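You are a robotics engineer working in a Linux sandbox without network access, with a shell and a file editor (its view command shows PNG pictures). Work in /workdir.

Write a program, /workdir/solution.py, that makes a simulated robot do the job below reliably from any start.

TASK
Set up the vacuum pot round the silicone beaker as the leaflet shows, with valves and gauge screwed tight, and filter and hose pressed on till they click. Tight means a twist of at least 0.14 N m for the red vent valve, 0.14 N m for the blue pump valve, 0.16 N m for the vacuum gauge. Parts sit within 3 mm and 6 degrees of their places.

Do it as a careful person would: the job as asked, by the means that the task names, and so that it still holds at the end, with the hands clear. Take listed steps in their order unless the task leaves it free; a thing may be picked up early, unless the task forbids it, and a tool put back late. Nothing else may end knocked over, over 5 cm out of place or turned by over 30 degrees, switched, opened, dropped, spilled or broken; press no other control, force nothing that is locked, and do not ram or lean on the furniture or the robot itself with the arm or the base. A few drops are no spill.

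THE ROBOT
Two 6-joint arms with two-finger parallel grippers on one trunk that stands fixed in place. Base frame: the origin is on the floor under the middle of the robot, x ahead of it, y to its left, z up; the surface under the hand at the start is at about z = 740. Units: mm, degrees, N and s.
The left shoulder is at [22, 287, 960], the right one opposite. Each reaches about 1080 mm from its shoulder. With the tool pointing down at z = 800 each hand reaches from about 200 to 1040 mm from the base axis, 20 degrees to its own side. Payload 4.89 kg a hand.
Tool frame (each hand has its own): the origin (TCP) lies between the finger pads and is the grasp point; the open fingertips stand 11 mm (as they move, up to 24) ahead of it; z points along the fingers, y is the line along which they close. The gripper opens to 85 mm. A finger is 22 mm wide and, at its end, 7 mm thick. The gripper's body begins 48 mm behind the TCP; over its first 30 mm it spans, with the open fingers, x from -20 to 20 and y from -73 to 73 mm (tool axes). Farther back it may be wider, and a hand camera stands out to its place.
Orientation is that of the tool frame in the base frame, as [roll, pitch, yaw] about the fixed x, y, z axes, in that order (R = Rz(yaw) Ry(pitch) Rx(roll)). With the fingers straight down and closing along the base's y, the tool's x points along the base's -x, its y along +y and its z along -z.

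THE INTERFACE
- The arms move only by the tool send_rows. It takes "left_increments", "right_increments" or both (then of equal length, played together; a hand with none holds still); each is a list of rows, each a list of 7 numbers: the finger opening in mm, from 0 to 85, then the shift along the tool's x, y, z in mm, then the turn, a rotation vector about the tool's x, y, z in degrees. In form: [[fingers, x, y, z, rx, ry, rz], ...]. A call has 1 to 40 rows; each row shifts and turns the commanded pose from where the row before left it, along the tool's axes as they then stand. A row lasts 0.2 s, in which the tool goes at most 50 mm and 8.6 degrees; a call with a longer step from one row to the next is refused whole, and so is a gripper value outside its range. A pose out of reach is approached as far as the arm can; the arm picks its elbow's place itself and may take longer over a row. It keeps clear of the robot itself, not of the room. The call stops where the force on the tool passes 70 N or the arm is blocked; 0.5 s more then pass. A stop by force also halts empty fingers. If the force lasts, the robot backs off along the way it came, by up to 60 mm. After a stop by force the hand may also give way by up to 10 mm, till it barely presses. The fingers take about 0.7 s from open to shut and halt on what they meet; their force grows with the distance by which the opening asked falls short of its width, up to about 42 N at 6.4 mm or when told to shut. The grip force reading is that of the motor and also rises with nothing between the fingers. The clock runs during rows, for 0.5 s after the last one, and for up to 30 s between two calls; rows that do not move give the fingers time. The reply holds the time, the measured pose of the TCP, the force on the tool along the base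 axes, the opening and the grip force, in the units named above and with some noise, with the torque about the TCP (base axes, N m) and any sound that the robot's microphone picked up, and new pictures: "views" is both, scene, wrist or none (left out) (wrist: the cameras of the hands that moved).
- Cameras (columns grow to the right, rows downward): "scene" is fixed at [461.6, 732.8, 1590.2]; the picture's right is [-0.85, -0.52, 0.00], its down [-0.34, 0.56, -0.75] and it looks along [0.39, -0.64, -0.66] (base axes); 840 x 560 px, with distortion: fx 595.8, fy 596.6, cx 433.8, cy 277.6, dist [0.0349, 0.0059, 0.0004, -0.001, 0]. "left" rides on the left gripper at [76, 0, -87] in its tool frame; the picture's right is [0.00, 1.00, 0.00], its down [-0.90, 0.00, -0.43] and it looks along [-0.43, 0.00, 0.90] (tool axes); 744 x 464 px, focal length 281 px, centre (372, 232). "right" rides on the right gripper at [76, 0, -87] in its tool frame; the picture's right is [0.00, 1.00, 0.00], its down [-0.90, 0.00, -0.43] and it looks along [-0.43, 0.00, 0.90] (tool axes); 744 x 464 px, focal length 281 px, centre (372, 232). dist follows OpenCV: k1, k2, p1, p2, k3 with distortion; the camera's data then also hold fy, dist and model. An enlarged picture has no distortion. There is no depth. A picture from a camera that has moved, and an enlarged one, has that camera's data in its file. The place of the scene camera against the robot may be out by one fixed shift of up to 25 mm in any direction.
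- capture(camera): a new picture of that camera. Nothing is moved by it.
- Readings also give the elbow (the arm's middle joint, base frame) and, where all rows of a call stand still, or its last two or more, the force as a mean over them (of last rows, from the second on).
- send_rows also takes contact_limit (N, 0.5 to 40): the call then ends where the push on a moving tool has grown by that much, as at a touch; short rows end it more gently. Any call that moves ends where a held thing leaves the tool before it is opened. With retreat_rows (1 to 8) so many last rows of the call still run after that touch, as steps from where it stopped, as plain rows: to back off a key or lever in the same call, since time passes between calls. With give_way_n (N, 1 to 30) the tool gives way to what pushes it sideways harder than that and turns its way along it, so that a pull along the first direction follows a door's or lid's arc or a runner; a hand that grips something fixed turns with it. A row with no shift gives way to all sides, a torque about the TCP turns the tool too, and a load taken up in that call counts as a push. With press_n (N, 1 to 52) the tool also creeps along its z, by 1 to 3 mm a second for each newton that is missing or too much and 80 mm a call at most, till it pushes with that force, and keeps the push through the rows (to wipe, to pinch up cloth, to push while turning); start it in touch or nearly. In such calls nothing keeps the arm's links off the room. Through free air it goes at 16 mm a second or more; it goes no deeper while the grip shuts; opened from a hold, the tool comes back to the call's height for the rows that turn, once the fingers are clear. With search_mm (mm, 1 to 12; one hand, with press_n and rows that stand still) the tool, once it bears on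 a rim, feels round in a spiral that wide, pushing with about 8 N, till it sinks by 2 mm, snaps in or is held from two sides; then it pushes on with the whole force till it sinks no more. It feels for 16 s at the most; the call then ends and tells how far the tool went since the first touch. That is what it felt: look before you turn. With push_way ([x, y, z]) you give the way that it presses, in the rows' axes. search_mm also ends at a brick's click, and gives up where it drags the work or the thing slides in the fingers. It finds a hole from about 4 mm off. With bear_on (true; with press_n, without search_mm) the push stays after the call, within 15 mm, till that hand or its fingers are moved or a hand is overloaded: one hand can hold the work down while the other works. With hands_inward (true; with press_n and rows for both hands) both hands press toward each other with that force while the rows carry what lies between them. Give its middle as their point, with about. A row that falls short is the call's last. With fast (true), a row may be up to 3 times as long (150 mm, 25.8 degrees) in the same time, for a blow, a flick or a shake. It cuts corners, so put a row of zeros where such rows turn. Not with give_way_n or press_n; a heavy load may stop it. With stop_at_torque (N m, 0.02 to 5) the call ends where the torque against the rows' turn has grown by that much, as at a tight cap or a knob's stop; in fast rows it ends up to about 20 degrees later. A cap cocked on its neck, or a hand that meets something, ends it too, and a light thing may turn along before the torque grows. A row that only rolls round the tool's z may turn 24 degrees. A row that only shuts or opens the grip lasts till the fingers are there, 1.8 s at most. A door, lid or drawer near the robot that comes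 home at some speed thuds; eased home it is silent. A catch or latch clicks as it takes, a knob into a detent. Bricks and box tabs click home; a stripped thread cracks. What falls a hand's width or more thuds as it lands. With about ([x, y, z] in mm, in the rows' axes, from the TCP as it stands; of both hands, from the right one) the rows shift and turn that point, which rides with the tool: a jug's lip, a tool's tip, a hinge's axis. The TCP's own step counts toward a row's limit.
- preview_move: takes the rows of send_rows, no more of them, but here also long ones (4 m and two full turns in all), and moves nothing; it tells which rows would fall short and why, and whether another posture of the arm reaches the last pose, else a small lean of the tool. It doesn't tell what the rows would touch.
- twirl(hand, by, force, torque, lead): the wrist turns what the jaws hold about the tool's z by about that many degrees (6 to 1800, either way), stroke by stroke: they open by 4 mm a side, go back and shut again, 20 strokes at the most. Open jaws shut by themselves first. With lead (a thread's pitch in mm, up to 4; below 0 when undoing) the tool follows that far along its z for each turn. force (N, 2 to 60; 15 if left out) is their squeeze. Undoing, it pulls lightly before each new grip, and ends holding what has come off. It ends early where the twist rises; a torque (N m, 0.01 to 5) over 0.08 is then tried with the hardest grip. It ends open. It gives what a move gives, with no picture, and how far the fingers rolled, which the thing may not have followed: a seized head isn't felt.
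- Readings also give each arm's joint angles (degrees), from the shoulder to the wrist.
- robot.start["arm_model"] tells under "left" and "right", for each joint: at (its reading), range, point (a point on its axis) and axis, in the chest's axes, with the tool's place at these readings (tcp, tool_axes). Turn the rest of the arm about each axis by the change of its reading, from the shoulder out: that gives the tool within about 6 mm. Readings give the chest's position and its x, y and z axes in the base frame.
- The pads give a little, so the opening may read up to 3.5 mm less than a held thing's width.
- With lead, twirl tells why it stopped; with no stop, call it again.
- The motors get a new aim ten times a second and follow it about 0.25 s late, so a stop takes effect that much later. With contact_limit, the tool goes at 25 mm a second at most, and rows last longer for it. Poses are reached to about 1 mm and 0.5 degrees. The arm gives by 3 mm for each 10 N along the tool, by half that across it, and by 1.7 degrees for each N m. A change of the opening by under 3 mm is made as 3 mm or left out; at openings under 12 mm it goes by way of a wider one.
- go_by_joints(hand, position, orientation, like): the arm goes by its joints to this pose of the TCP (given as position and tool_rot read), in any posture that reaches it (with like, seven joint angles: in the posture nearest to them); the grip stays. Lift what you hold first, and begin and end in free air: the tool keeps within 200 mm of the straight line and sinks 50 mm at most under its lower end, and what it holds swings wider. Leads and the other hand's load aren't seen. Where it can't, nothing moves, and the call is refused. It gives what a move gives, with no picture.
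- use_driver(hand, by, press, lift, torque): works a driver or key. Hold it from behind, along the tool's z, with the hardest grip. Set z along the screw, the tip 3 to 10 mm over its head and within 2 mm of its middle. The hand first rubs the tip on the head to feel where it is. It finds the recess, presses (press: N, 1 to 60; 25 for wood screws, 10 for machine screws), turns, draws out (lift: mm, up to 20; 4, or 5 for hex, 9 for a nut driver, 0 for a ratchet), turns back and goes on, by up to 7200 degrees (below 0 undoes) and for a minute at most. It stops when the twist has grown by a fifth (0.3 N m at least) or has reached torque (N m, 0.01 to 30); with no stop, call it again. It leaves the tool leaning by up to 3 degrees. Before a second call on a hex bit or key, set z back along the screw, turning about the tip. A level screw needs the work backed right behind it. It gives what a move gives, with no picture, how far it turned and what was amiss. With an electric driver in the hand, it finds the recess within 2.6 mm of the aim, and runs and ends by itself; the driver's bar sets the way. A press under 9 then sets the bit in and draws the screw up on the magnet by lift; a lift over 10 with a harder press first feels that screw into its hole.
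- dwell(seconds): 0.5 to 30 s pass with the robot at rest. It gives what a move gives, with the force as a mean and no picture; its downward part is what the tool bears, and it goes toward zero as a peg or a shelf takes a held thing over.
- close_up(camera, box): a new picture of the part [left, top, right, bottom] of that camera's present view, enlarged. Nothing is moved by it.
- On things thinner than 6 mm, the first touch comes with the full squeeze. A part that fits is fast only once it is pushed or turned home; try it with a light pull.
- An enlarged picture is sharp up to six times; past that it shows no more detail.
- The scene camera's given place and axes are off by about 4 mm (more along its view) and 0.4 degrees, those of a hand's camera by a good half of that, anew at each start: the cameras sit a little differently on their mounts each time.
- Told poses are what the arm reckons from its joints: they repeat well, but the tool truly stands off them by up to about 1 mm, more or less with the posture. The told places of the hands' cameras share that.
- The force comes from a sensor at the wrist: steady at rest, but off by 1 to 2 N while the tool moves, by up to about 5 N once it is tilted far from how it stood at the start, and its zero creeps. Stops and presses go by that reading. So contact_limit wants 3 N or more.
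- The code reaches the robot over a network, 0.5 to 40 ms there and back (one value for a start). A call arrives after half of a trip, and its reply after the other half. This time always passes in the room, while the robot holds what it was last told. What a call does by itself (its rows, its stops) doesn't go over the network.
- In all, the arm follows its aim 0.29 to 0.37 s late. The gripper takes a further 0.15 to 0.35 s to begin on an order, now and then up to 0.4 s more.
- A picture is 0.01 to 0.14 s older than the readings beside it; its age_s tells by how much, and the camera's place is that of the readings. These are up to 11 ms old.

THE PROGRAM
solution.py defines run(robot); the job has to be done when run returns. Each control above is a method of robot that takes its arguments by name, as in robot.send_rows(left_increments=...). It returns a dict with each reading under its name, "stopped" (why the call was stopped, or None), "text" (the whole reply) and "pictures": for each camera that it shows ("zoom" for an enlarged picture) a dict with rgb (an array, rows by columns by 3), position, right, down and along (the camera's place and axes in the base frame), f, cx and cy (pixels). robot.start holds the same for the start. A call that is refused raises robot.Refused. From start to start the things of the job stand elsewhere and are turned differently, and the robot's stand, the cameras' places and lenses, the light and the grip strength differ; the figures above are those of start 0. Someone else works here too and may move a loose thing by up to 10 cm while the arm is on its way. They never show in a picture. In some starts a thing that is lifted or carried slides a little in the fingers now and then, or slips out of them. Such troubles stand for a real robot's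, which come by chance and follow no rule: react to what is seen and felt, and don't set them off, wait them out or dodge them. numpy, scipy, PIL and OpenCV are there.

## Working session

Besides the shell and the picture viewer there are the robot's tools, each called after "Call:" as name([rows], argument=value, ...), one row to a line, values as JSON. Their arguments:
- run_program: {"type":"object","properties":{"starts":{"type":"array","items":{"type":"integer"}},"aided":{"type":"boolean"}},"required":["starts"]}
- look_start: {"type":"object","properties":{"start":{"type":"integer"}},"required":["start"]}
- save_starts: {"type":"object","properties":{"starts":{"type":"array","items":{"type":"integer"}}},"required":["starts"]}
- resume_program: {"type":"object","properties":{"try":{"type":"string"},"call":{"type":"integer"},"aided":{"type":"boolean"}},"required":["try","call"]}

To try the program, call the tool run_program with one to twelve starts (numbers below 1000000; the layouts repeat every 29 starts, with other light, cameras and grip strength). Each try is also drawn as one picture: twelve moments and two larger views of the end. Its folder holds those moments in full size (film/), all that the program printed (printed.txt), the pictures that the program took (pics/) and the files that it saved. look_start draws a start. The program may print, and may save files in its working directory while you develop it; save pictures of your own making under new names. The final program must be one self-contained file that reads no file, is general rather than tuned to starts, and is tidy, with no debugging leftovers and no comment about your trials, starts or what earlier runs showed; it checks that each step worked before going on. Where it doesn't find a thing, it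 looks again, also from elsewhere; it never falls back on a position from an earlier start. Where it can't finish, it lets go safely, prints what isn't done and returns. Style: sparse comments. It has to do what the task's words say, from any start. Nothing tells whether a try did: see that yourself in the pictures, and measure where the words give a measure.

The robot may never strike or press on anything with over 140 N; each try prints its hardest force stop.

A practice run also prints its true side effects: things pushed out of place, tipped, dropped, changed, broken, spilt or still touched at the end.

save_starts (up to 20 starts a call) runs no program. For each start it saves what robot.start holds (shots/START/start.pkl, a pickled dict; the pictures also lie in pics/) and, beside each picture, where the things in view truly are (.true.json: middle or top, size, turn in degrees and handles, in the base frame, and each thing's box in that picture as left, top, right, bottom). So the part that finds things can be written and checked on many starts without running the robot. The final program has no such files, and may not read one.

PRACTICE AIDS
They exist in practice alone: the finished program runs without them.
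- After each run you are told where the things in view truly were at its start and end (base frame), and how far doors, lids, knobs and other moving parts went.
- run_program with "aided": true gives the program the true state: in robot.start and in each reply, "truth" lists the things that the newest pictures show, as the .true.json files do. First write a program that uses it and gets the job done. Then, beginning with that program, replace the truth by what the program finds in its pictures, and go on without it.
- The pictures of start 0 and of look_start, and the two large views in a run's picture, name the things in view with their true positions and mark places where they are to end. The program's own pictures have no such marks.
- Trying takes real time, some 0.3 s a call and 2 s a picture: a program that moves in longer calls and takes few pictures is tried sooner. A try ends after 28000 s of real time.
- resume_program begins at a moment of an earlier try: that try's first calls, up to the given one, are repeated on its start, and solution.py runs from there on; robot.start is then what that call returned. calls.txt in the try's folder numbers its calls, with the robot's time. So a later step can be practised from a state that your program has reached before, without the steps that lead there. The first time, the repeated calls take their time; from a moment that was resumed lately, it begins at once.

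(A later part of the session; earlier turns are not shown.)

```bash
cd /workdir; sed -n 200,400p src/g_plan.py; sed -n 1,260p src/h_job.py
```

```text
    def move(self, name, T, picks, goals, costs, bound=np.inf):
        """The best way to bring the part from T to one of the goals."""
        chosen = Plan(bound)
        for pick in picks:
            cost, goal = self.goal_for(pick.arm, name, pick.grasp.tool, T, pick.grasp.hold.opening, goals, costs + pick.cost, chosen.cost)
            if cost < chosen.cost:
                chosen = replace(pick, cost=cost, goal=goal)
        return chosen

    def meetings(self, T):
        """Poses in the air beside the pot for a coupler that lies at T, and what speaks against each."""
        scene, hinge = self.scene, heading(azimuth(T[:3, 2]) + 90)
        lid, root = scene.poses["lid"][:3, 3], scene.hose_root()
        far, way, up, yaw, rise = np.array(list(product((190, 260), range(0, 360, 24), (40, 110), range(-160, 161, 20), range(0, 91, 18)))).T
        points = lid + far[:, None] * heading(way) + up[:, None] * Z
        winding = abs(scene.winding(T) + yaw + wrap(azimuth(root - T[:3, 3]) - azimuth(root - points)))
        pull = (np.linalg.norm(points - root, axis=1) + 0.9 * winding - HOSE_REACH - 40).clip(0)
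        costs = winding / 120 + abs(yaw) / 240 + pull / 20 + (np.linalg.norm(points - T[:3, 3], axis=1) + far) / 600
        poses = pose(turn(np.outer(yaw, Z)) @ turn(-np.outer(rise, hinge)) @ T[:3, :3], points)
        fine = (winding < 125) & ((points - lid) @ unit((scene.seat("coupler") - lid) * [1, 1, 0]) > 0)  # on the blue valve's side
        return poses[fine], costs[fine]

    def can_meet(self, arm, tool, other_tool):
        """Whether the arm can come to the tool's pose while the other one stands at its own."""
        room = self.room(arm, ["coupler"])
        room.spheres = np.vstack([room.spheres, self.other(arm).spheres(other_tool)[:-4]])
        return arm.clearance(np.array([tool, backed(tool, LONG_STANDOFF)]), room, 40).min() > 15

    def hand_over(self, T, picks, bound):
        """The best way to lift the lying coupler with one hand and to put it on with the other."""
        (meetings, costs), (seats, seat_costs) = self.meetings(T), self.seats("coupler")
        ways, chosen = [], Plan(bound)
        for pick in islice((pick for pick in picks if pick.grasp.tool[:3, 2] @ T[:3, 2] > -0.3 and pick.grasp.hold.width < 25), 16):
            giver, taker, first = pick.arm, self.other(pick.arm), np.linalg.inv(T) @ pick.grasp.tool
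            for grasp in second_grasps(first, pick.grasp.hold.opening):
                total = costs + 2 + pick.cost + grasp.cost + (pick.grasp.tool[2, 0] < -0.1)
                onward = (seat_costs + taker.strain(shifted(seats @ grasp.tool, hover_of("coupler") * Z))).min()
                for arm, tools in ((giver, meetings @ first), (taker, meetings @ grasp.tool)):
                    total += arm.strain(tools) + arm.strain(backed(tools, LONG_STANDOFF)) + 0.5 * arm.side * tools[:, 1, 2] + 0.5
                ways += [(total[i] + onward, total[i], pick, grasp, meetings[i]) for i in np.argsort(total)[:12]]
        for least, cost, pick, grasp, M in sorted(ways, key=lambda way: way[0])[:150]:
            giver, taker, tools = pick.arm, self.other(pick.arm), (M @ np.linalg.inv(T) @ pick.grasp.tool, M @ grasp.tool)
            if least > chosen.cost - 1:
                break
            if self.can_meet(giver, *tools) and self.can_meet(taker, *tools[::-1]) and self.leads_hose(giver, pick.grasp.tool, T, M):
                cost, seat = self.goal_for(taker, "coupler", tools[1], M, grasp.hold.opening, seats, seat_costs + cost, chosen.cost)
                if cost < chosen.cost:
                    chosen = replace(pick, cost=cost, goal=M, second=Plan(cost, taker, grasp, seat))
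        return chosen

    def side_looks(self, arm, name, T):
        """Poses from which the arm's camera sees a part in the other hand about along the line on which the pads close."""
        holder, ways = self.other(arm), list(product(range(0, 360, 15), ((65, True), (85, True), (40, False), (60, False))))
        turns = np.array([leaning(towards, *lean) for towards, lean in ways])
        sights = np.array([leaning(towards, 65)[:, 2] for towards, _ in ways])
        tools = pose(turns, middle_of(name, T) - 230 * sights - turns @ CAMERA_PLACE)
        aslant = np.degrees(np.arccos(abs(sights @ holder.pose[:3, 1])))
        room = Room(self.scene.table, np.vstack([self.scene.spheres(), holder.spheres(holder.aim), placed(HOSE_END, T)]))
        costs = arm.strain(tools) + aslant / 12 + np.linalg.norm(tools[:, :3, 3] - arm.aim[:3, 3], axis=1) / 200
        clear = (i for i in np.argsort(costs) if aslant[i] < 62 and arm.clearance(tools[i, None], room, 85)[0] > 15)
        return tools[list(islice(clear, 4))]

    def tug(self, arm):
        """The end of a clear straight line on which the held coupler draws the hose taut; None if there is none."""
        span, room = arm.aim[:3, 3] - self.scene.hose_root(), self.room(arm)
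        for slope, aside in product((0.3, 0.8), (0, -20, 20, -40, 40)):
            way = unit(heading(azimuth(span) + aside) + slope * Z)
            end = shifted(arm.aim, (np.sqrt((span @ way) ** 2 + HOSE_TAUT ** 2 - span @ span) - span @ way) * way)
            if arm.route(arm.aim, end, [[]], room, arm.width, arm.load, False) is not None:
                return end
        return None

    def seats(self, name):
        """The poses in which the part may go on, and what speaks against each."""
        yaws = np.arange(0.0, 360, 15)
        costs = 0 * yaws
        if name == "lid":
            handles = azimuth(self.scene.poses["pot"][:3, 0]) + np.array([0, 180])
            wanted = azimuth(self.scene.first_places.get("coupler", self.scene.hose_root()[:2]) - self.scene.seat(name)[:2])
            yaws = handles[np.argsort(abs(wrap(handles - wanted)))[:1]]
            costs = np.zeros(1)
        elif name == "coupler":
            yaws = yaws[abs(wrap(yaws - 90)) > 20] + azimuth(self.scene.poses["lid"][:3, 1])
            span = self.scene.hose_root() - self.scene.seat(name)
            astray = abs(wrap(yaws - azimuth(span)))
            costs = 0.7 * (yaws != yaws[0]) + astray / 90 + (length(span) + 0.9 * astray - HOSE_REACH - 40).clip(0) / 20
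        return upright(self.scene.seat(name), yaws), costs

    def free_spots(self, name, T):
        """Bare places on the table among the things, each with room round it, for a part that is at T."""
        scene = self.scene
        spheres = scene.spheres([name])
        points = np.float32([at[:2, 3] for at in scene.poses.values()] + list(scene.first_places.values()))
        cells = np.zeros(GRID.shape[:2], np.uint8)
        cv2.fillConvexPoly(cells, cv2.convexHull(np.int32((points - GRID[0, 0, :2]) / CELL)[:, ::-1].copy()), 1)
        own = distances_from(scene.first_places[name]) < 10 if name in scene.first_places else False
        free = 1 - cv2.morphologyEx(np.uint8(scene.busy), cv2.MORPH_OPEN, disc(2))
        for x, y, _, radius in spheres:
            cv2.circle(free, (round((y - GRID[0, 0, 1]) / CELL), round((x - GRID[0, 0, 0]) / CELL)), round(radius / CELL), 0, -1)
        spare = CELL * cv2.distanceTransform(free, cv2.DIST_L2, 5) * (cv2.erode(cells, disc(24)) | own)
        spare += 8 * own - max(radius_of(name), height_of(name) / 2)
        reach = np.min([distances_from(arm.base) for arm in self.arms], 0)
        away = distances_from(T[:3, 3])
        if name == "coupler":
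            spare *= distances_from(scene.hose_root()) < HOSE_REACH
        values = 400 + spare.clip(0, 50) - 0.2 * (reach - 700).clip(0) - (0.3 if name == "coupler" else 0.1) * away
        return peaks(values * (spare > 8), scene.table, 0, 8, apart=80)

    @staticmethod
    def put_downs(name, T, spot):
        """Poses at a spot on the table for a part that rests as in T; one that has tumbled is raised or laid down."""
        tilt, hinge = angle_between(T[:3, 2], Z), heading(azimuth(T[:3, 2]) + 90)
        rises = [tilt - new for new in (0, *TILTS.get(name, ()))] if tumbled(name, T) else [0]
        return [laid(name, turn(yaw * Z) @ turn(-rise * hinge) @ T[:3, :3], spot, height_of(name) / 2)
                for rise in rises for yaw in range(0, 360, 45)]

    def bring(self, name):
        """A plan that brings the part to its seat or, failing that, to a better place on the table."""
        T, seats, detour = self.scene.poses[name], self.seats(name), 20.0 if name == "coupler" else 4.0
        picks = self.picks(name, T)
        chosen = Plan(np.inf) if tumbled(name, T) else self.move(name, T, picks, *seats)
        if name == "coupler" and not stands(T):
            chosen.cost += 15 * self.scene.tangled  # a caught hose only comes free when the pads are off the collar
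            if chosen.cost > 5:
                chosen = min(chosen, self.hand_over(T, picks, chosen.cost), key=lambda plan: plan.cost)
        for spot in self.free_spots(name, T) if chosen.cost > detour + 2 else ():
            for goal in self.put_downs(name, T, spot):
                first = self.move(name, T, picks, goal[None], np.array([detour]), chosen.cost)
                if first.arm and distance_between(name, T, goal) > 25:
                    # The hose turns the coupler part of the way back.
                    back = 0.35 * (name == "coupler") * wrap(azimuth(T[:3, 0]) - azimuth(goal[:3, 0]))
                    left, bound = about(middle_of(name, goal), back * Z) @ goal, min(3 * detour, chosen.cost - first.cost)
                    onward = (3 * detour + angle_between(left[:3, 2], Z) / 20 if tumbled(name, left)
                              else self.move(name, left, self.picks(name, left), *seats, bound).cost)
                    if first.cost + abs(back) / 40 + onward < chosen.cost - 0.01:
                        chosen = replace(first, cost=first.cost + abs(back) / 40 + onward, final=False)
            if chosen.cost < detour + 4:
                break
        if not chosen.arm:
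            self.scene.doubt = T[:2, 3]
            raise Trouble(f"no way to take the {name}")
        return chosen

    def ways_back(self, arm, name, T, origin, opening):
        """Where the part that is held at T can be put down, the best first."""
        spots = self.free_spots(name, origin)
        goals = [origin] + [goal for spot in spots for goal in self.put_downs(name, origin, spot)]
        costs = 4.0 * (np.arange(len(goals)) > 0)
        if name == "coupler":
            goals += [goal for spot in spots for goal in self.put_downs(name, T, spot + 8 * Z)]
            swings = np.array([wrap(azimuth(goal[:3, 0]) - azimuth(T[:3, 0])) for goal in goals])
            costs = np.r_[costs, [5] * (len(goals) - len(costs))] + abs(self.scene.winding(T) + swings) / 20
        return [goal for _, goal in self.ranked(arm, name, arm.pose, T, opening, np.array(goals), costs)[:12]] + [origin]

    def stroke(self, name, tool_at, opening, counts):
        """The arm and its best run of clear poses clockwise round the part, as from the part's foot."""
        runs, round_axis = [], upright(0 * Z, np.arange(0.0, -720, -SWING))
        for arm, lean in product(self.arms, (0, 12, 25)):
            tools = round_axis @ tool_at(lean)
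            cost = self.effort(arm, shifted(tools, self.scene.poses[name][:3, 3]), self.room(arm, [name]), opening, 10, SHORT_STANDOFF)
            cost += 0.3 * arm.parked + lean / 8 + self.tried.count((name, arm, lean))
            for count in counts:
                means = np.convolve(cost, np.ones(count), "valid") / count
                first = means.argmin()
                runs.append((means[first] + counts[0] / count, arm, lean, tools[first:first + count]))
        cost, arm, lean, tools = min(runs, key=lambda run: run[0])
        self.tried.append((name, arm, lean))
        if not np.isfinite(cost):
            raise Trouble(f"no way to get at the {name}")
        return arm, tools


def hover_of(name):
    return 125.0 if name == "beaker" else 70.0


# ---------------------------------------------------------------- the job

SURVEY_HEIGHT = 1290.0
VIEWPOINTS = [(740, 460), (740, 230), (740, -30), (740, -260), (820, -130), (650, -130), (650, 110), (820, 110), (680, 350)]
PITCH, FREE_TURN = 1.35, 950  # the thread runs free for at least this many degrees
TWISTS = {"red valve": 0.22, "blue valve": 0.22, "gauge": 0.24}
PUSH_FITS = ("filter", "coupler")


@dataclass
class Landing:
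    rest: float  # height of the part's foot over its seat when it is just set on
    missed: float  # and when it has missed
    sink: float  # this far below a miss it is surely on
    spacing: float
    beside: float = 0.0  # this far off the middle it surely stands on top of the stud or nipple


LANDINGS = {"beaker": Landing(0, 9.5, 5.2, 2.2), "gasket": Landing(0, 7, 3.8, 2.2), "lid": Landing(0, 7, 3.8, 2.2),
            **dict.fromkeys(TWISTS, Landing(4.2, 7.8, 2.0, 1.3, 3.5)), **dict.fromkeys(PUSH_FITS, Landing(3, 14, 2.4, 2.0, 7))}


@dataclass
class Held:
    name: str
    arm: Arm
    hold: Hold
    in_hand: np.ndarray
    origin: np.ndarray
    shown: np.ndarray = None

    @property
    def pose(self):
        return self.arm.pose @ self.in_hand

    @property
    def pivot(self):
        return apply(self.arm.pose, (fingertip(self.hold.width) - 7) * Z)

    def tool_for(self, T):
        return T @ np.linalg.inv(self.in_hand)

    def fit_aside(self, view):
        """Fits the part at any swivel between the pads; no swivel is favoured."""
        across, fits = self.arm.pose[:3, 1], []
        for angle in range(-90, 91, 10):
            fit = Fit(about(self.pivot, angle * across) @ self.pose)
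            along = unit(np.cross(across, fit.pose[:3, 2]))
            frame = np.c_[along, across, np.cross(along, across)]
            for play in (5, 1.5):
                fit = fit_solids([view], SHAPES[self.name], fit.pose, [play, 0.5, play, 0.5, play, 2 * play], frame, pivot=self.pivot)
            fits.append(Fit(fit.pose, fit.score - distance_between(self.name, fit.pose, self.pose) / 500))
        return best(fits)

    def fit(self, view, T):
        """Fits the part with the freedom that it has between the pads."""
        tool, axis, small = self.arm.pose, T[:3, 2], self.name in LYING
        across, pivot = tool[:3, 1], self.pivot
        sight = unit(pivot - view.eye)
        along = unit(np.cross(across, axis)) if abs(across @ axis) < 0.7 else tool[:3, 0]
        if small:  # too small to show its distance
            along = unit(np.cross(across, sight if abs(sight @ axis) > 0.79 else along))
        frame = np.c_[along, across, np.cross(along, across)]

        def fitted(T, play):
            spread = [play, 0.5, 0.2, 0.5, 0.4 * play, 0.5] if small else [play, 0.5, play, 2 if self.name == "gasket" else 0.5, 1.5 * play, 2]
            return fit_solids([view], SHAPES[self.name], T, spread, frame, pivot=pivot)

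        if self.name == "coupler":
            rolled = clearest_barb(view, T @ upright(0 * Z, np.arange(-60.0, 61, 6)), T)
            T = rolled if fitted(rolled, 1.2).score > max(SURE, fitted(T, 1.2).score) + 0.05 else T
        near, far = fitted(fitted(T, 1.2).pose, 1.2), fitted(fitted(T, 5).pose, 1.2)
        fit = far if far.score > near.score + 0.04 else near
        if small and fit.score < SURE:
            swivelled = best(fitted(fitted(about(pivot, angle * across) @ T, 3).pose, 1.2) for angle in range(-45, 46, 10))
            return swivelled if swivelled.score > fit.score + 0.2 else fit
        return fit


class Job:
    def __init__(self, robot):
        self.arms = [Arm(robot, "left"), Arm(robot, "right")]
        self.cameras = {arm: Camera(arm) for arm in self.arms}
        self.scene = Scene()
        self.planner = Planner(self.scene, self.arms)
        self.held, self.done, self.clicked, self.misgrips = None, [], {}, Counter()

    # -------- moving

    def route(self, arm, goal):
        scene, other, opening = self.scene, self.planner.other(arm), max(arm.opening, arm.width)
        room = Room(SURVEY_HEIGHT - 280, other.spheres(other.aim))
        if scene.low is not None:
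            room = Room(scene.table, np.vstack([scene.spheres(), room.spheres]))
        if len(arm.load) and self.held.name == "coupler":
            return arm.route(arm.aim, goal, self.planner.hose_detours(arm, arm.aim, goal), room, opening, arm.load, False)
        return arm.route(arm.aim, goal, arm.detours(arm.aim, goal, room.table, len(arm.load)), room, opening, arm.load)

    def any_route(self, arm, goals):
        return next((path for path in (self.route(arm, goal) for goal in goals) if path is not None), None)

    def run_path(self, arm, path):
        if path is None:
            raise Trouble(f"no clear way for the {arm.name} arm")
        if not arm.play(path):
            raise Trouble(f"the {arm.name} arm stopped: {arm.reply['stopped']}")
        arm.settle()

    def park(self, arm):
        if not arm.parked:
            self.run_path(arm, self.route(arm, arm.parking))

    def go(self, arm, goal):
        self.park(self.planner.other(arm))
        self.run_path(arm, self.route(arm, goal))

    def let_go(self, arm, opening, standoff=STANDOFF):
        arm.grip(min(85.0, max(opening, arm.width + 6)) if arm.opening < arm.width - 1 else opening)
        arm.load, self.held = NO_SPHERES, None
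        arm.line(backed(arm.aim, standoff), 12)
        arm.settle()

    # -------- looking

    def look_down(self, arm, eye, like):
        """Brings the empty hand's camera to eye, looking straight down, with the hand turned about as given."""
        self.park(self.planner.other(arm))
        turns = np.array([leaning(towards, 25) for towards in range(0, 360, 15)])
        tools = pose(turns, eye - turns @ CAMERA_PLACE)
        costs = arm.strain(tools) + np.linalg.norm(turn_vector(turns @ like[:3, :3].T), axis=1) / 60
        path = self.any_route(arm, tools[np.argsort(costs)[:4]])
        if path is not None:
            self.run_path(arm, path)
        return path is not None

    def view_from(self, x, y):
        arm = self.arms[0 if y > 100 else 1]
        arm.opening, camera = 85.0, self.cameras[arm]
        if not self.look_down(arm, np.array([x, y, SURVEY_HEIGHT]), arm.parking):
            return camera, None
        if not camera.calibrated:
            camera.calibrate()
        return camera, camera.look()

    def survey(self):
        """Finds the table, the parts and what else is in the way."""
        scene, views = self.scene, []
        for count, (x, y) in enumerate(2 * VIEWPOINTS):
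            if count >= 4 and all(map(scene.sure_of, SHAPES)) or count >= len(VIEWPOINTS) and len(scene.poses) == len(SHAPES):
                break
            camera, view = self.view_from(x, y)
            if view is not None:
                views.append(view)
                scene.table = scene.table or table_height(camera, view)
                if scene.table:
                    scene.find(camera, view, SHAPES)
        if "pot" not in scene.poses:
            raise Trouble("the pot wasn't found")
        scene.measure_table(views)
        scene.first_places = {name: T[:2, 3] for name, T in scene.poses.items()}
        scene.note_clutter(views)

    def views_near(self, place):
        for x, y in sorted(VIEWPOINTS, key=lambda point: length(place - point)):
            camera, view = self.view_from(x, y)
            if view is not None:
                yield camera, view

    def review(self, place):
        """Takes a new look at what lies round a place."""
        scene = self.scene
        for camera, view in self.views_near(place):
            names = [name for name in scene.loose() if length(scene.poses[name][:2, 3] - place) < 200
                     and not tumbled(name, scene.poses[name])]
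            for name in names:
                scene.note(name, fit_resting([view], name, scene.poses[name], scene.things([name])))
            scene.find(camera, view, names)
            return scene.note_clutter([view], 300)

    def seek(self, name):
        """Looks for a lost part from above, first where it was last."""
        scene = self.scene
        place = scene.last_places.get(name, scene.poses["pot"][:2, 3])
        for reach in (170, 450) if name in scene.last_places and name not in LYING else ():
            fit = self.seek_tumbled(name, place, reach)
            if fit.score > max(SURE, scene.scores.get(name, 0)):
                scene.note(name, fit)
            if fit.score > (SURE + CLEAR) / 2:
                return
        for camera, view in self.views_near(place):
            scene.find(camera, view, [name])
            if scene.sure_of(name):
                return
        if name not in scene.poses:
            raise Lost(f"the {name} wasn't found")

    def seek_tumbled(self, name, place, reach):
        """Looks from three sides for a part that may have come to rest at any tilt."""
        scene = self.scene
        fits = scene.resting_places([view for _, view in islice(self.views_near(place), 3)], name, place, reach)
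        if not fits or fits[0].score < LIKELY:
            return best([])
        around = points_round(name, fits[0].pose, 25)
        views = [camera.look(around) for camera, _ in islice(self.views_near(fits[0].pose[:2, 3]), 3)]
        return best(scene.fit_fallen(views, name, [fit.pose for fit in fits[:4]]))

    def locate(self, arm, name):
        """Looks closely at a loose part before it is taken."""
        scene, camera = self.scene, self.cameras[arm]
        expected, others = scene.poses[name], scene.things([name])
        view = camera.look(points_round(name, expected, 12))
        rise = 2.0 if radius_of(name) > 25 or name in scene.last_places else 0.5
        fit = fit_resting([view], name, fit_resting([view], name, expected, others, rise=rise).pose, others, shift=2, rise=rise)
        if fit.score < (CLEAR if name in LYING else SURE):
            fit = best([fit, scene.search(camera, camera.look(), name, scene.table, others)])
        if fit.score < LIKELY:
            scene.forget(name)
            raise Moved(f"the {name} is gone from its place")
        if name == "coupler":
            level = [T for T in fit.pose @ upright(0 * Z, np.arange(0.0, 360, 6)) if abs(T[2, 0]) < 0.4]
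            fit.pose = clearest_barb(camera.look(points_round(name, fit.pose, 22)), level, expected)
        if radius_of(name) > 25 and fit.score > SURE and name not in scene.last_places:
            scene.raise_table(np.clip(0.7 * (fit.pose[2, 3] - scene.table), -3, 3))
        scene.note(name, fit)
        if distance_between(name, expected, fit.pose) > 9:
            raise Moved(f"the {name} has moved")
        return fit.pose

    def look_at_coupler(self):
        """Looks down on the loose coupler, for how its hose lies."""
        scene = self.scene
        middle = middle_of("coupler", scene.poses["coupler"])
        for height, arm in product((280, 400), sorted(self.arms, key=lambda arm: length(arm.base - middle))):
            arm.opening, camera = 85.0, self.cameras[arm]
            if self.look_down(arm, middle + height * Z, arm.parking):
                T = self.locate(arm, "coupler")
                scene.note_clutter([camera.look()], 200)
                return scene.note_hose_by_coupler(camera.look(points_round("coupler", T, 20)))

    def look_at_held(self):
        return self.cameras[self.held.arm].look(points_round(self.held.name, self.held.pose, 12))

    def see_held(self, view):
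        """Follows the part if it has slid in the fingers since it last showed."""
        held = self.held
        before = held.arm.pose @ held.shown
        fit = held.fit(view, before)
        if fit.score < LIKELY:
            raise Trouble(f"the {held.name} doesn't show as it should in the fingers")
        points = SPHERES[held.name][:, :3]
        old, new = apply(before, points), apply(fit.pose, points)
        slide = np.linalg.norm(view.project(new) - view.project(old), axis=1) * view.depth(old) / view.focal
        if slide[view.sees(old, hand=False)].max(initial=0) > (1.6 if held.name in LYING else 1.0):
            shown = np.linalg.inv(held.arm.pose) @ fit.pose
            held.in_hand, held.shown = shown @ np.linalg.inv(held.shown) @ held.in_hand, shown
            held.arm.load = spheres_of(held.name, held.in_hand)

    def see_from_side(self):
```

```bash
cd /workdir; sed -n 260,520p src/h_job.py
```

```text
    def see_from_side(self):
        """Checks with the other hand's camera how the part sits, as its own can't tell a swivel from a slide.

        Tells whether it has swivelled far.
        """
        held = self.held
        arm = self.planner.other(held.arm)
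        arm.opening = 85.0
        path = self.any_route(arm, self.planner.side_looks(arm, held.name, held.pose))
        if path is None:
            return False
        self.run_path(arm, path)
        view = self.cameras[arm].look(points_round(held.name, held.pose, 25))
        view.tool, view.opening = held.arm.pose, held.arm.width
        self.park(arm)
        fit = held.fit_aside(view)
        swivel = angle_between(fit.pose[:3, 2], held.pose[:3, 2])
        if fit.score < SURE:
            return False
        self.scene.tangled &= barb_is_bare(view, fit.pose)
        if swivel > 4 or length((fit.pose - held.pose)[:3, 3]) > 4:
            held.in_hand = np.linalg.inv(held.arm.pose) @ fit.pose
            refined = held.fit(self.look_at_held(), fit.pose).pose
            if distance_between(held.name, refined, fit.pose) < 4:
                held.in_hand = np.linalg.inv(held.arm.pose) @ refined
            held.shown, held.arm.load = held.in_hand, spheres_of(held.name, held.in_hand)
        return swivel > 10

    def see_support(self, name, views):
        """Measures where the part's seat is."""
        scene, (support, place) = self.scene, SEATS[name]
        in_view = [(SHAPES[self.held.name], self.held.pose)] if self.held else []
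        base = "lid" if name in PUSH_FITS else support
        if name == "lid" and self.held:
            fit = fit_solids(views, GASKET_UNDER_LID, scene.poses[base], [3, 3, 0.5, 0, 0, 0], others=in_view)
            fit.score *= 1.4
        else:
            riders = [rider for rider in TWISTS if rider in self.done and base == "lid"]
            solids = SHAPES[base] + [replace(solid, a=solid.a + SEATS[rider][1], b=solid.b + SEATS[rider][1])
                                     for rider in riders for solid in SHAPES[rider]]
            fit = fit_solids(views, solids, scene.poses[base], [3, 3, 1, 0, 0, 3 * (base != "gasket")],
                             others=scene.things([base, *riders]) + in_view, pivot=scene.poses[base][:3, 3])
        if fit.score < 0.3:
            return False
        scene.note(base, fit)
        if base == "lid":
            T = scene.poses[support]
            near = [solid for solid in SHAPES[support] if length((solid.a - place)[:2]) < 1 and solid.rb < 30]
            fit = fit_solids(views, near, T, [0.7, 0.7, 0.5, 0, 0, 0], others=scene.things([support]) + in_view)
            if fit.score > LIKELY:
                scene.note(support, fit)
        return True

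    def check_support(self, name, views):
        if not self.see_support(name, views):
            self.scene.stack_lost = True
            raise Trouble(f"what the {name} sits on doesn't show")

    def find_stack(self, camera, view):
        """Searches the view for the pot, by what lies on top of it."""
        scene = self.scene
        top = next(name for name in ("lid", "gasket", "pot") if name == "pot" or name in scene.built)
        old = scene.poses[top]
        in_view = [(SHAPES[self.held.name], self.held.pose)] if self.held else []
        fit = scene.search(camera, view, top, old[2, 3], in_view)
        if fit.score < LIKELY:
            return False
        scene.note("pot", Fit(fit.pose @ np.linalg.inv(old) @ scene.poses["pot"], fit.score))
        if top == "gasket":
            guesses = [upright(scene.poses["pot"][:3, 3], yaw) for yaw in range(0, 180, 4)]
            scene.poses["pot"] = best_guess(view, "pot", guesses, scene.things(["pot"]) + in_view).pose
        return True

    def seek_stack(self):
        if not any(self.find_stack(camera, view) for camera, view in self.views_near(self.scene.poses["pot"][:2, 3])):
            raise Lost("the pot wasn't found")

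    def inspect(self, name, views):
        """Checks that the part sits on its seat, and notes it as built if so."""
        scene, rest, missed = self.scene, LANDINGS[name].rest, LANDINGS[name].missed
        if name != "gasket":
            self.check_support(name, views)
        seat, others = scene.seat(name), scene.things([name])
        fit = fit_resting(views, name, scene.poses[name], others, shift=2, rise=2.5)
        offset = fit.pose[:3, 3] - seat
        highest = missed + 2 if name in TWISTS else (rest + missed) / 2 + 1
        sits = fit.score > 0.3 and length(offset[:2]) < (6 if radius_of(name) > 80 else 4) and offset[2] < highest
        if name in scene.built:
            scene.built.remove(name)
        if not sits:
            scene.note(name, fit) if fit.score > LIKELY else scene.forget(name)
            raise Trouble(f"the {name} doesn't sit right")
        height = np.clip(offset[2], 0, rest)
        level = upright(np.r_[middle_of(name, fit.pose)[:2], seat[2] + height], azimuth(fit.pose[:3, 0]))
        scene.note(name, fit_resting(views, name, level, others, shift=1))
        scene.built.append(name)

    # -------- handling

    def take(self, name, plan):
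        scene, arm, hold = self.scene, plan.arm, plan.grasp.hold
        arm.opening = hold.opening
        self.go(arm, backed(plan.grasp.tool, STANDOFF))
        expected, T = scene.poses[name], self.locate(arm, name)
        tool = resting(name, T) @ np.linalg.inv(resting(name, expected)) @ plan.grasp.tool
        self.planner.failed.append(tool)
        self.reach(arm, tool)
        spare = 7 if name == "coupler" and self.misgrips[name] > 1 else 2.5  # the hose may have to be pinched with it
        if not -4 < arm.grip(hold.squeeze) - hold.width < spare:
            self.let_go(arm, hold.opening)
            self.misgrips[name] += 1
            scene.doubt = T[:2, 3]
            raise Trouble(f"the grip on the {name} has the wrong width")
        view = self.cameras[arm].look(points_round(name, T, 12))
        fit = fit_resting([view], name, T, scene.things([name]), shift=2, rise=0.2)
        T = fit.pose if fit.score > LIKELY else T
        self.held = Held(name, arm, hold, np.linalg.inv(arm.pose) @ T, T)
        self.held.shown = np.linalg.inv(arm.pose) @ self.held.fit(view, T).pose
        arm.load = spheres_of(name, self.held.in_hand)
        scene.forget(name)
        arm.sounds = ""
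        arm.line(shifted(arm.aim, self.way_out(arm) if tumbled(name, T) else LIFT * Z), 8)
        self.check_grip()

    def way_out(self, arm):
        """The clearest straight line for lifting a part off what it leans on."""
        room, shares = self.planner.room(arm), np.linspace(0.1, 1, 10)[:, None]
        ways = [90 * unit(Z + slope * heading(towards)) for slope in (0, 0.3, 1, 3) for towards in range(0, 360, 30)]
        return max(ways, key=lambda way: arm.clearance(shifted(arm.aim, shares * way), room, load=arm.load).clip(-50, 8).mean() + way[2] / 45)

    def reach(self, arm, tool):
        """Goes in along the fingers, feeling for anything in the way."""
        start = arm.aim
        stops = [start, backed(tool, length((start - tool)[:3, 3]) - 8), backed(tool, 12), tool]
        arm.play(np.concatenate([between(A, B, step, 3) for A, B, step in zip(stops, stops[1:], (4, 4, 2))]), contact_limit=6)
        if length((arm.pose - tool)[:3, 3]) > 3:
            arm.line(stops[1], 12)
            self.scene.doubt = tool[:2, 3]
            raise Trouble("something is in the fingers' way")

    def check_grip(self):
        if not self.holding():
            raise Trouble(f"the {self.held.name} has left the fingers")

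    def holding(self):
        held = self.held
        return held.arm.width > held.hold.width - 4 and "left the tool" not in held.arm.reply["text"]

    def carry(self, T):
        self.go(self.held.arm, self.held.tool_for(T))
        self.check_grip()

    def lower(self, T, limit=4.5):
        """Lowers the held part towards T till it bears; tells how far above T it is then."""
        self.held.arm.line(self.held.tool_for(T), 1.2, contact_limit=limit)
        self.check_grip()
        return self.held.pose[2, 3] - T[2, 3]

    def put_down(self, goal):
        held, scene = self.held, self.scene
        self.carry(shifted(goal, LIFT * Z))
        with suppress(Trouble):
            self.see_held(self.look_at_held())
        held.arm.line(held.tool_for(shifted(goal, 8 * Z)), 4, contact_limit=6)
        self.lower(shifted(goal, -5 * Z))
        scene.note(held.name, Fit(goal, SURE))
        held.arm.grip(held.hold.width + 4)  # so close, the pads keep it from rolling off
        held.arm.rest(5)
        self.let_go(held.arm, held.hold.opening)
        if held.name == "coupler":
            scene.doubt = goal[:2, 3]

    def second_tools(self, like):
        """Poses for the other hand on the held part, those turned most like the given one first."""
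        held = self.held
        tools = [held.pose @ grasp.tool for grasp in second_grasps(np.linalg.inv(held.in_hand), held.hold.opening, 26)]
        tools = [tool for tool in tools if tool[:3, 0] @ like[:3, 0] > 0 and self.planner.other(held.arm).solve(tool[None])[2][0]]
        if not tools:
            raise Trouble(f"the other hand can't get at the {held.name}")
        return np.array(sorted(tools, key=lambda tool: length((tool - like)[:3, :3])))

    def hand_over(self, plan):
        """Passes the held part to the other hand, which takes it by its top."""
        held, taker, wanted = self.held, plan.second.arm, plan.second.grasp
        self.carry(plan.goal)
        self.see_held(self.look_at_held())
        taker.opening = wanted.hold.opening
        self.run_path(taker, self.any_route(taker, backed(self.second_tools(held.pose @ wanted.tool), LONG_STANDOFF)))
        view = self.cameras[taker].look(points_round(held.name, held.pose, 15))
        T = fit_solids([view], COUPLER_BODY, held.pose, [2, 2, 0.5, 0, 0, 0], held.pose[:3, :3]).pose
        roll = np.linalg.inv(T) @ clearest_barb(view, T @ upright(0 * Z, np.arange(-42.0, 43, 6)), T)
        held.in_hand, held.shown = held.in_hand @ roll, held.shown @ roll
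        tool = self.second_tools(taker.aim)[0]
        self.reach(taker, tool)
        if not -4 < taker.grip(0) - wanted.hold.width < 6:
            taker.grip(wanted.hold.opening)
            taker.line(backed(tool, LONG_STANDOFF), 12)
            held.arm.rest()
            raise Trouble(f"the second grip on the {held.name} has the wrong width")
        in_hand = np.linalg.inv(taker.pose) @ held.pose
        in_hand[1, 3] -= apply(in_hand, 29 * Z)[1]  # the pads centre it
        self.let_go(held.arm, held.hold.opening, LONG_STANDOFF)
        standing = upright(np.r_[held.origin[:2, 3], self.scene.table], azimuth(held.origin[:3, 0]))
        self.held = Held(held.name, taker, wanted.hold, in_hand, standing, in_hand)
        taker.load, taker.sounds = spheres_of(held.name, in_hand), ""
        taker.rest()
        self.check_grip()
        self.see_held(self.look_at_held())

    def settle_coupler(self):
        """Draws the hose taut if it is caught in the held coupler; tells whether that has swivelled in the pads."""
        arm, start = self.held.arm, self.held.arm.aim
        swivelled = self.see_from_side()
        for pull in (6, 8):
            end = self.planner.tug(arm) if self.scene.tangled else None
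            if end is not None:
                arm.line(end, 3, contact_limit=pull)
                arm.line(start, 8)
                arm.settle()
                self.check_grip()
                swivelled |= self.see_from_side()
        self.scene.tangled = False
        return swivelled

    def seat_for_held(self):
        held = self.held
        return self.planner.goal_for(held.arm, held.name, held.arm.pose, held.pose, held.hold.opening, *self.planner.seats(held.name))[1]

    def hover(self, name, goal):
        """Brings the held part just over its seat, by sight. Returns its pose on the seat."""
        held, scene = self.held, self.scene
        arm, camera = held.arm, self.cameras[held.arm]
        for _ in range(4):
            self.carry(shifted(goal, hover_of(name) * Z))
            if name != "coupler" or not self.settle_coupler():
                views = [camera.look()]
                self.see_held(views[0])
                if self.see_support(name, views):
                    break
                if not self.find_stack(camera, views[0]):
                    scene.stack_lost = True
                    raise Trouble("the pot is gone from its place")
            goal = self.seat_for_held()
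            if goal is None:
                raise Trouble(f"no way to put the {name} on")
        else:
            raise Trouble(f"what the {name} goes on doesn't show")
        goal = pose(goal[:3, :3], scene.seat(name))
        arm.line(held.tool_for(shifted(goal, (hover_of(name) - 10) * Z)), 5)
        if not arm.line(held.tool_for(shifted(goal, (LANDINGS[name].missed + 9) * Z)), 5, contact_limit=8):
            raise Trouble(f"the {name} has met something on its way down")
        arm.settle()
        views.append(camera.look(np.vstack([points_round(name, T, 15) for T in (held.pose, goal)])))
        self.see_held(views[1])
        self.see_support(name, views)
        return pose(goal[:3, :3], scene.seat(name))

    def touch(self, T, above, below):
        """Brings the held part over T and lowers it till it bears; tells its height over T."""
        arm, start = self.held.arm, self.held.tool_for(shifted(T, above * Z))
        clear = shifted(arm.aim, max(0, start[2, 3] - arm.aim[2, 3]) * Z)
```

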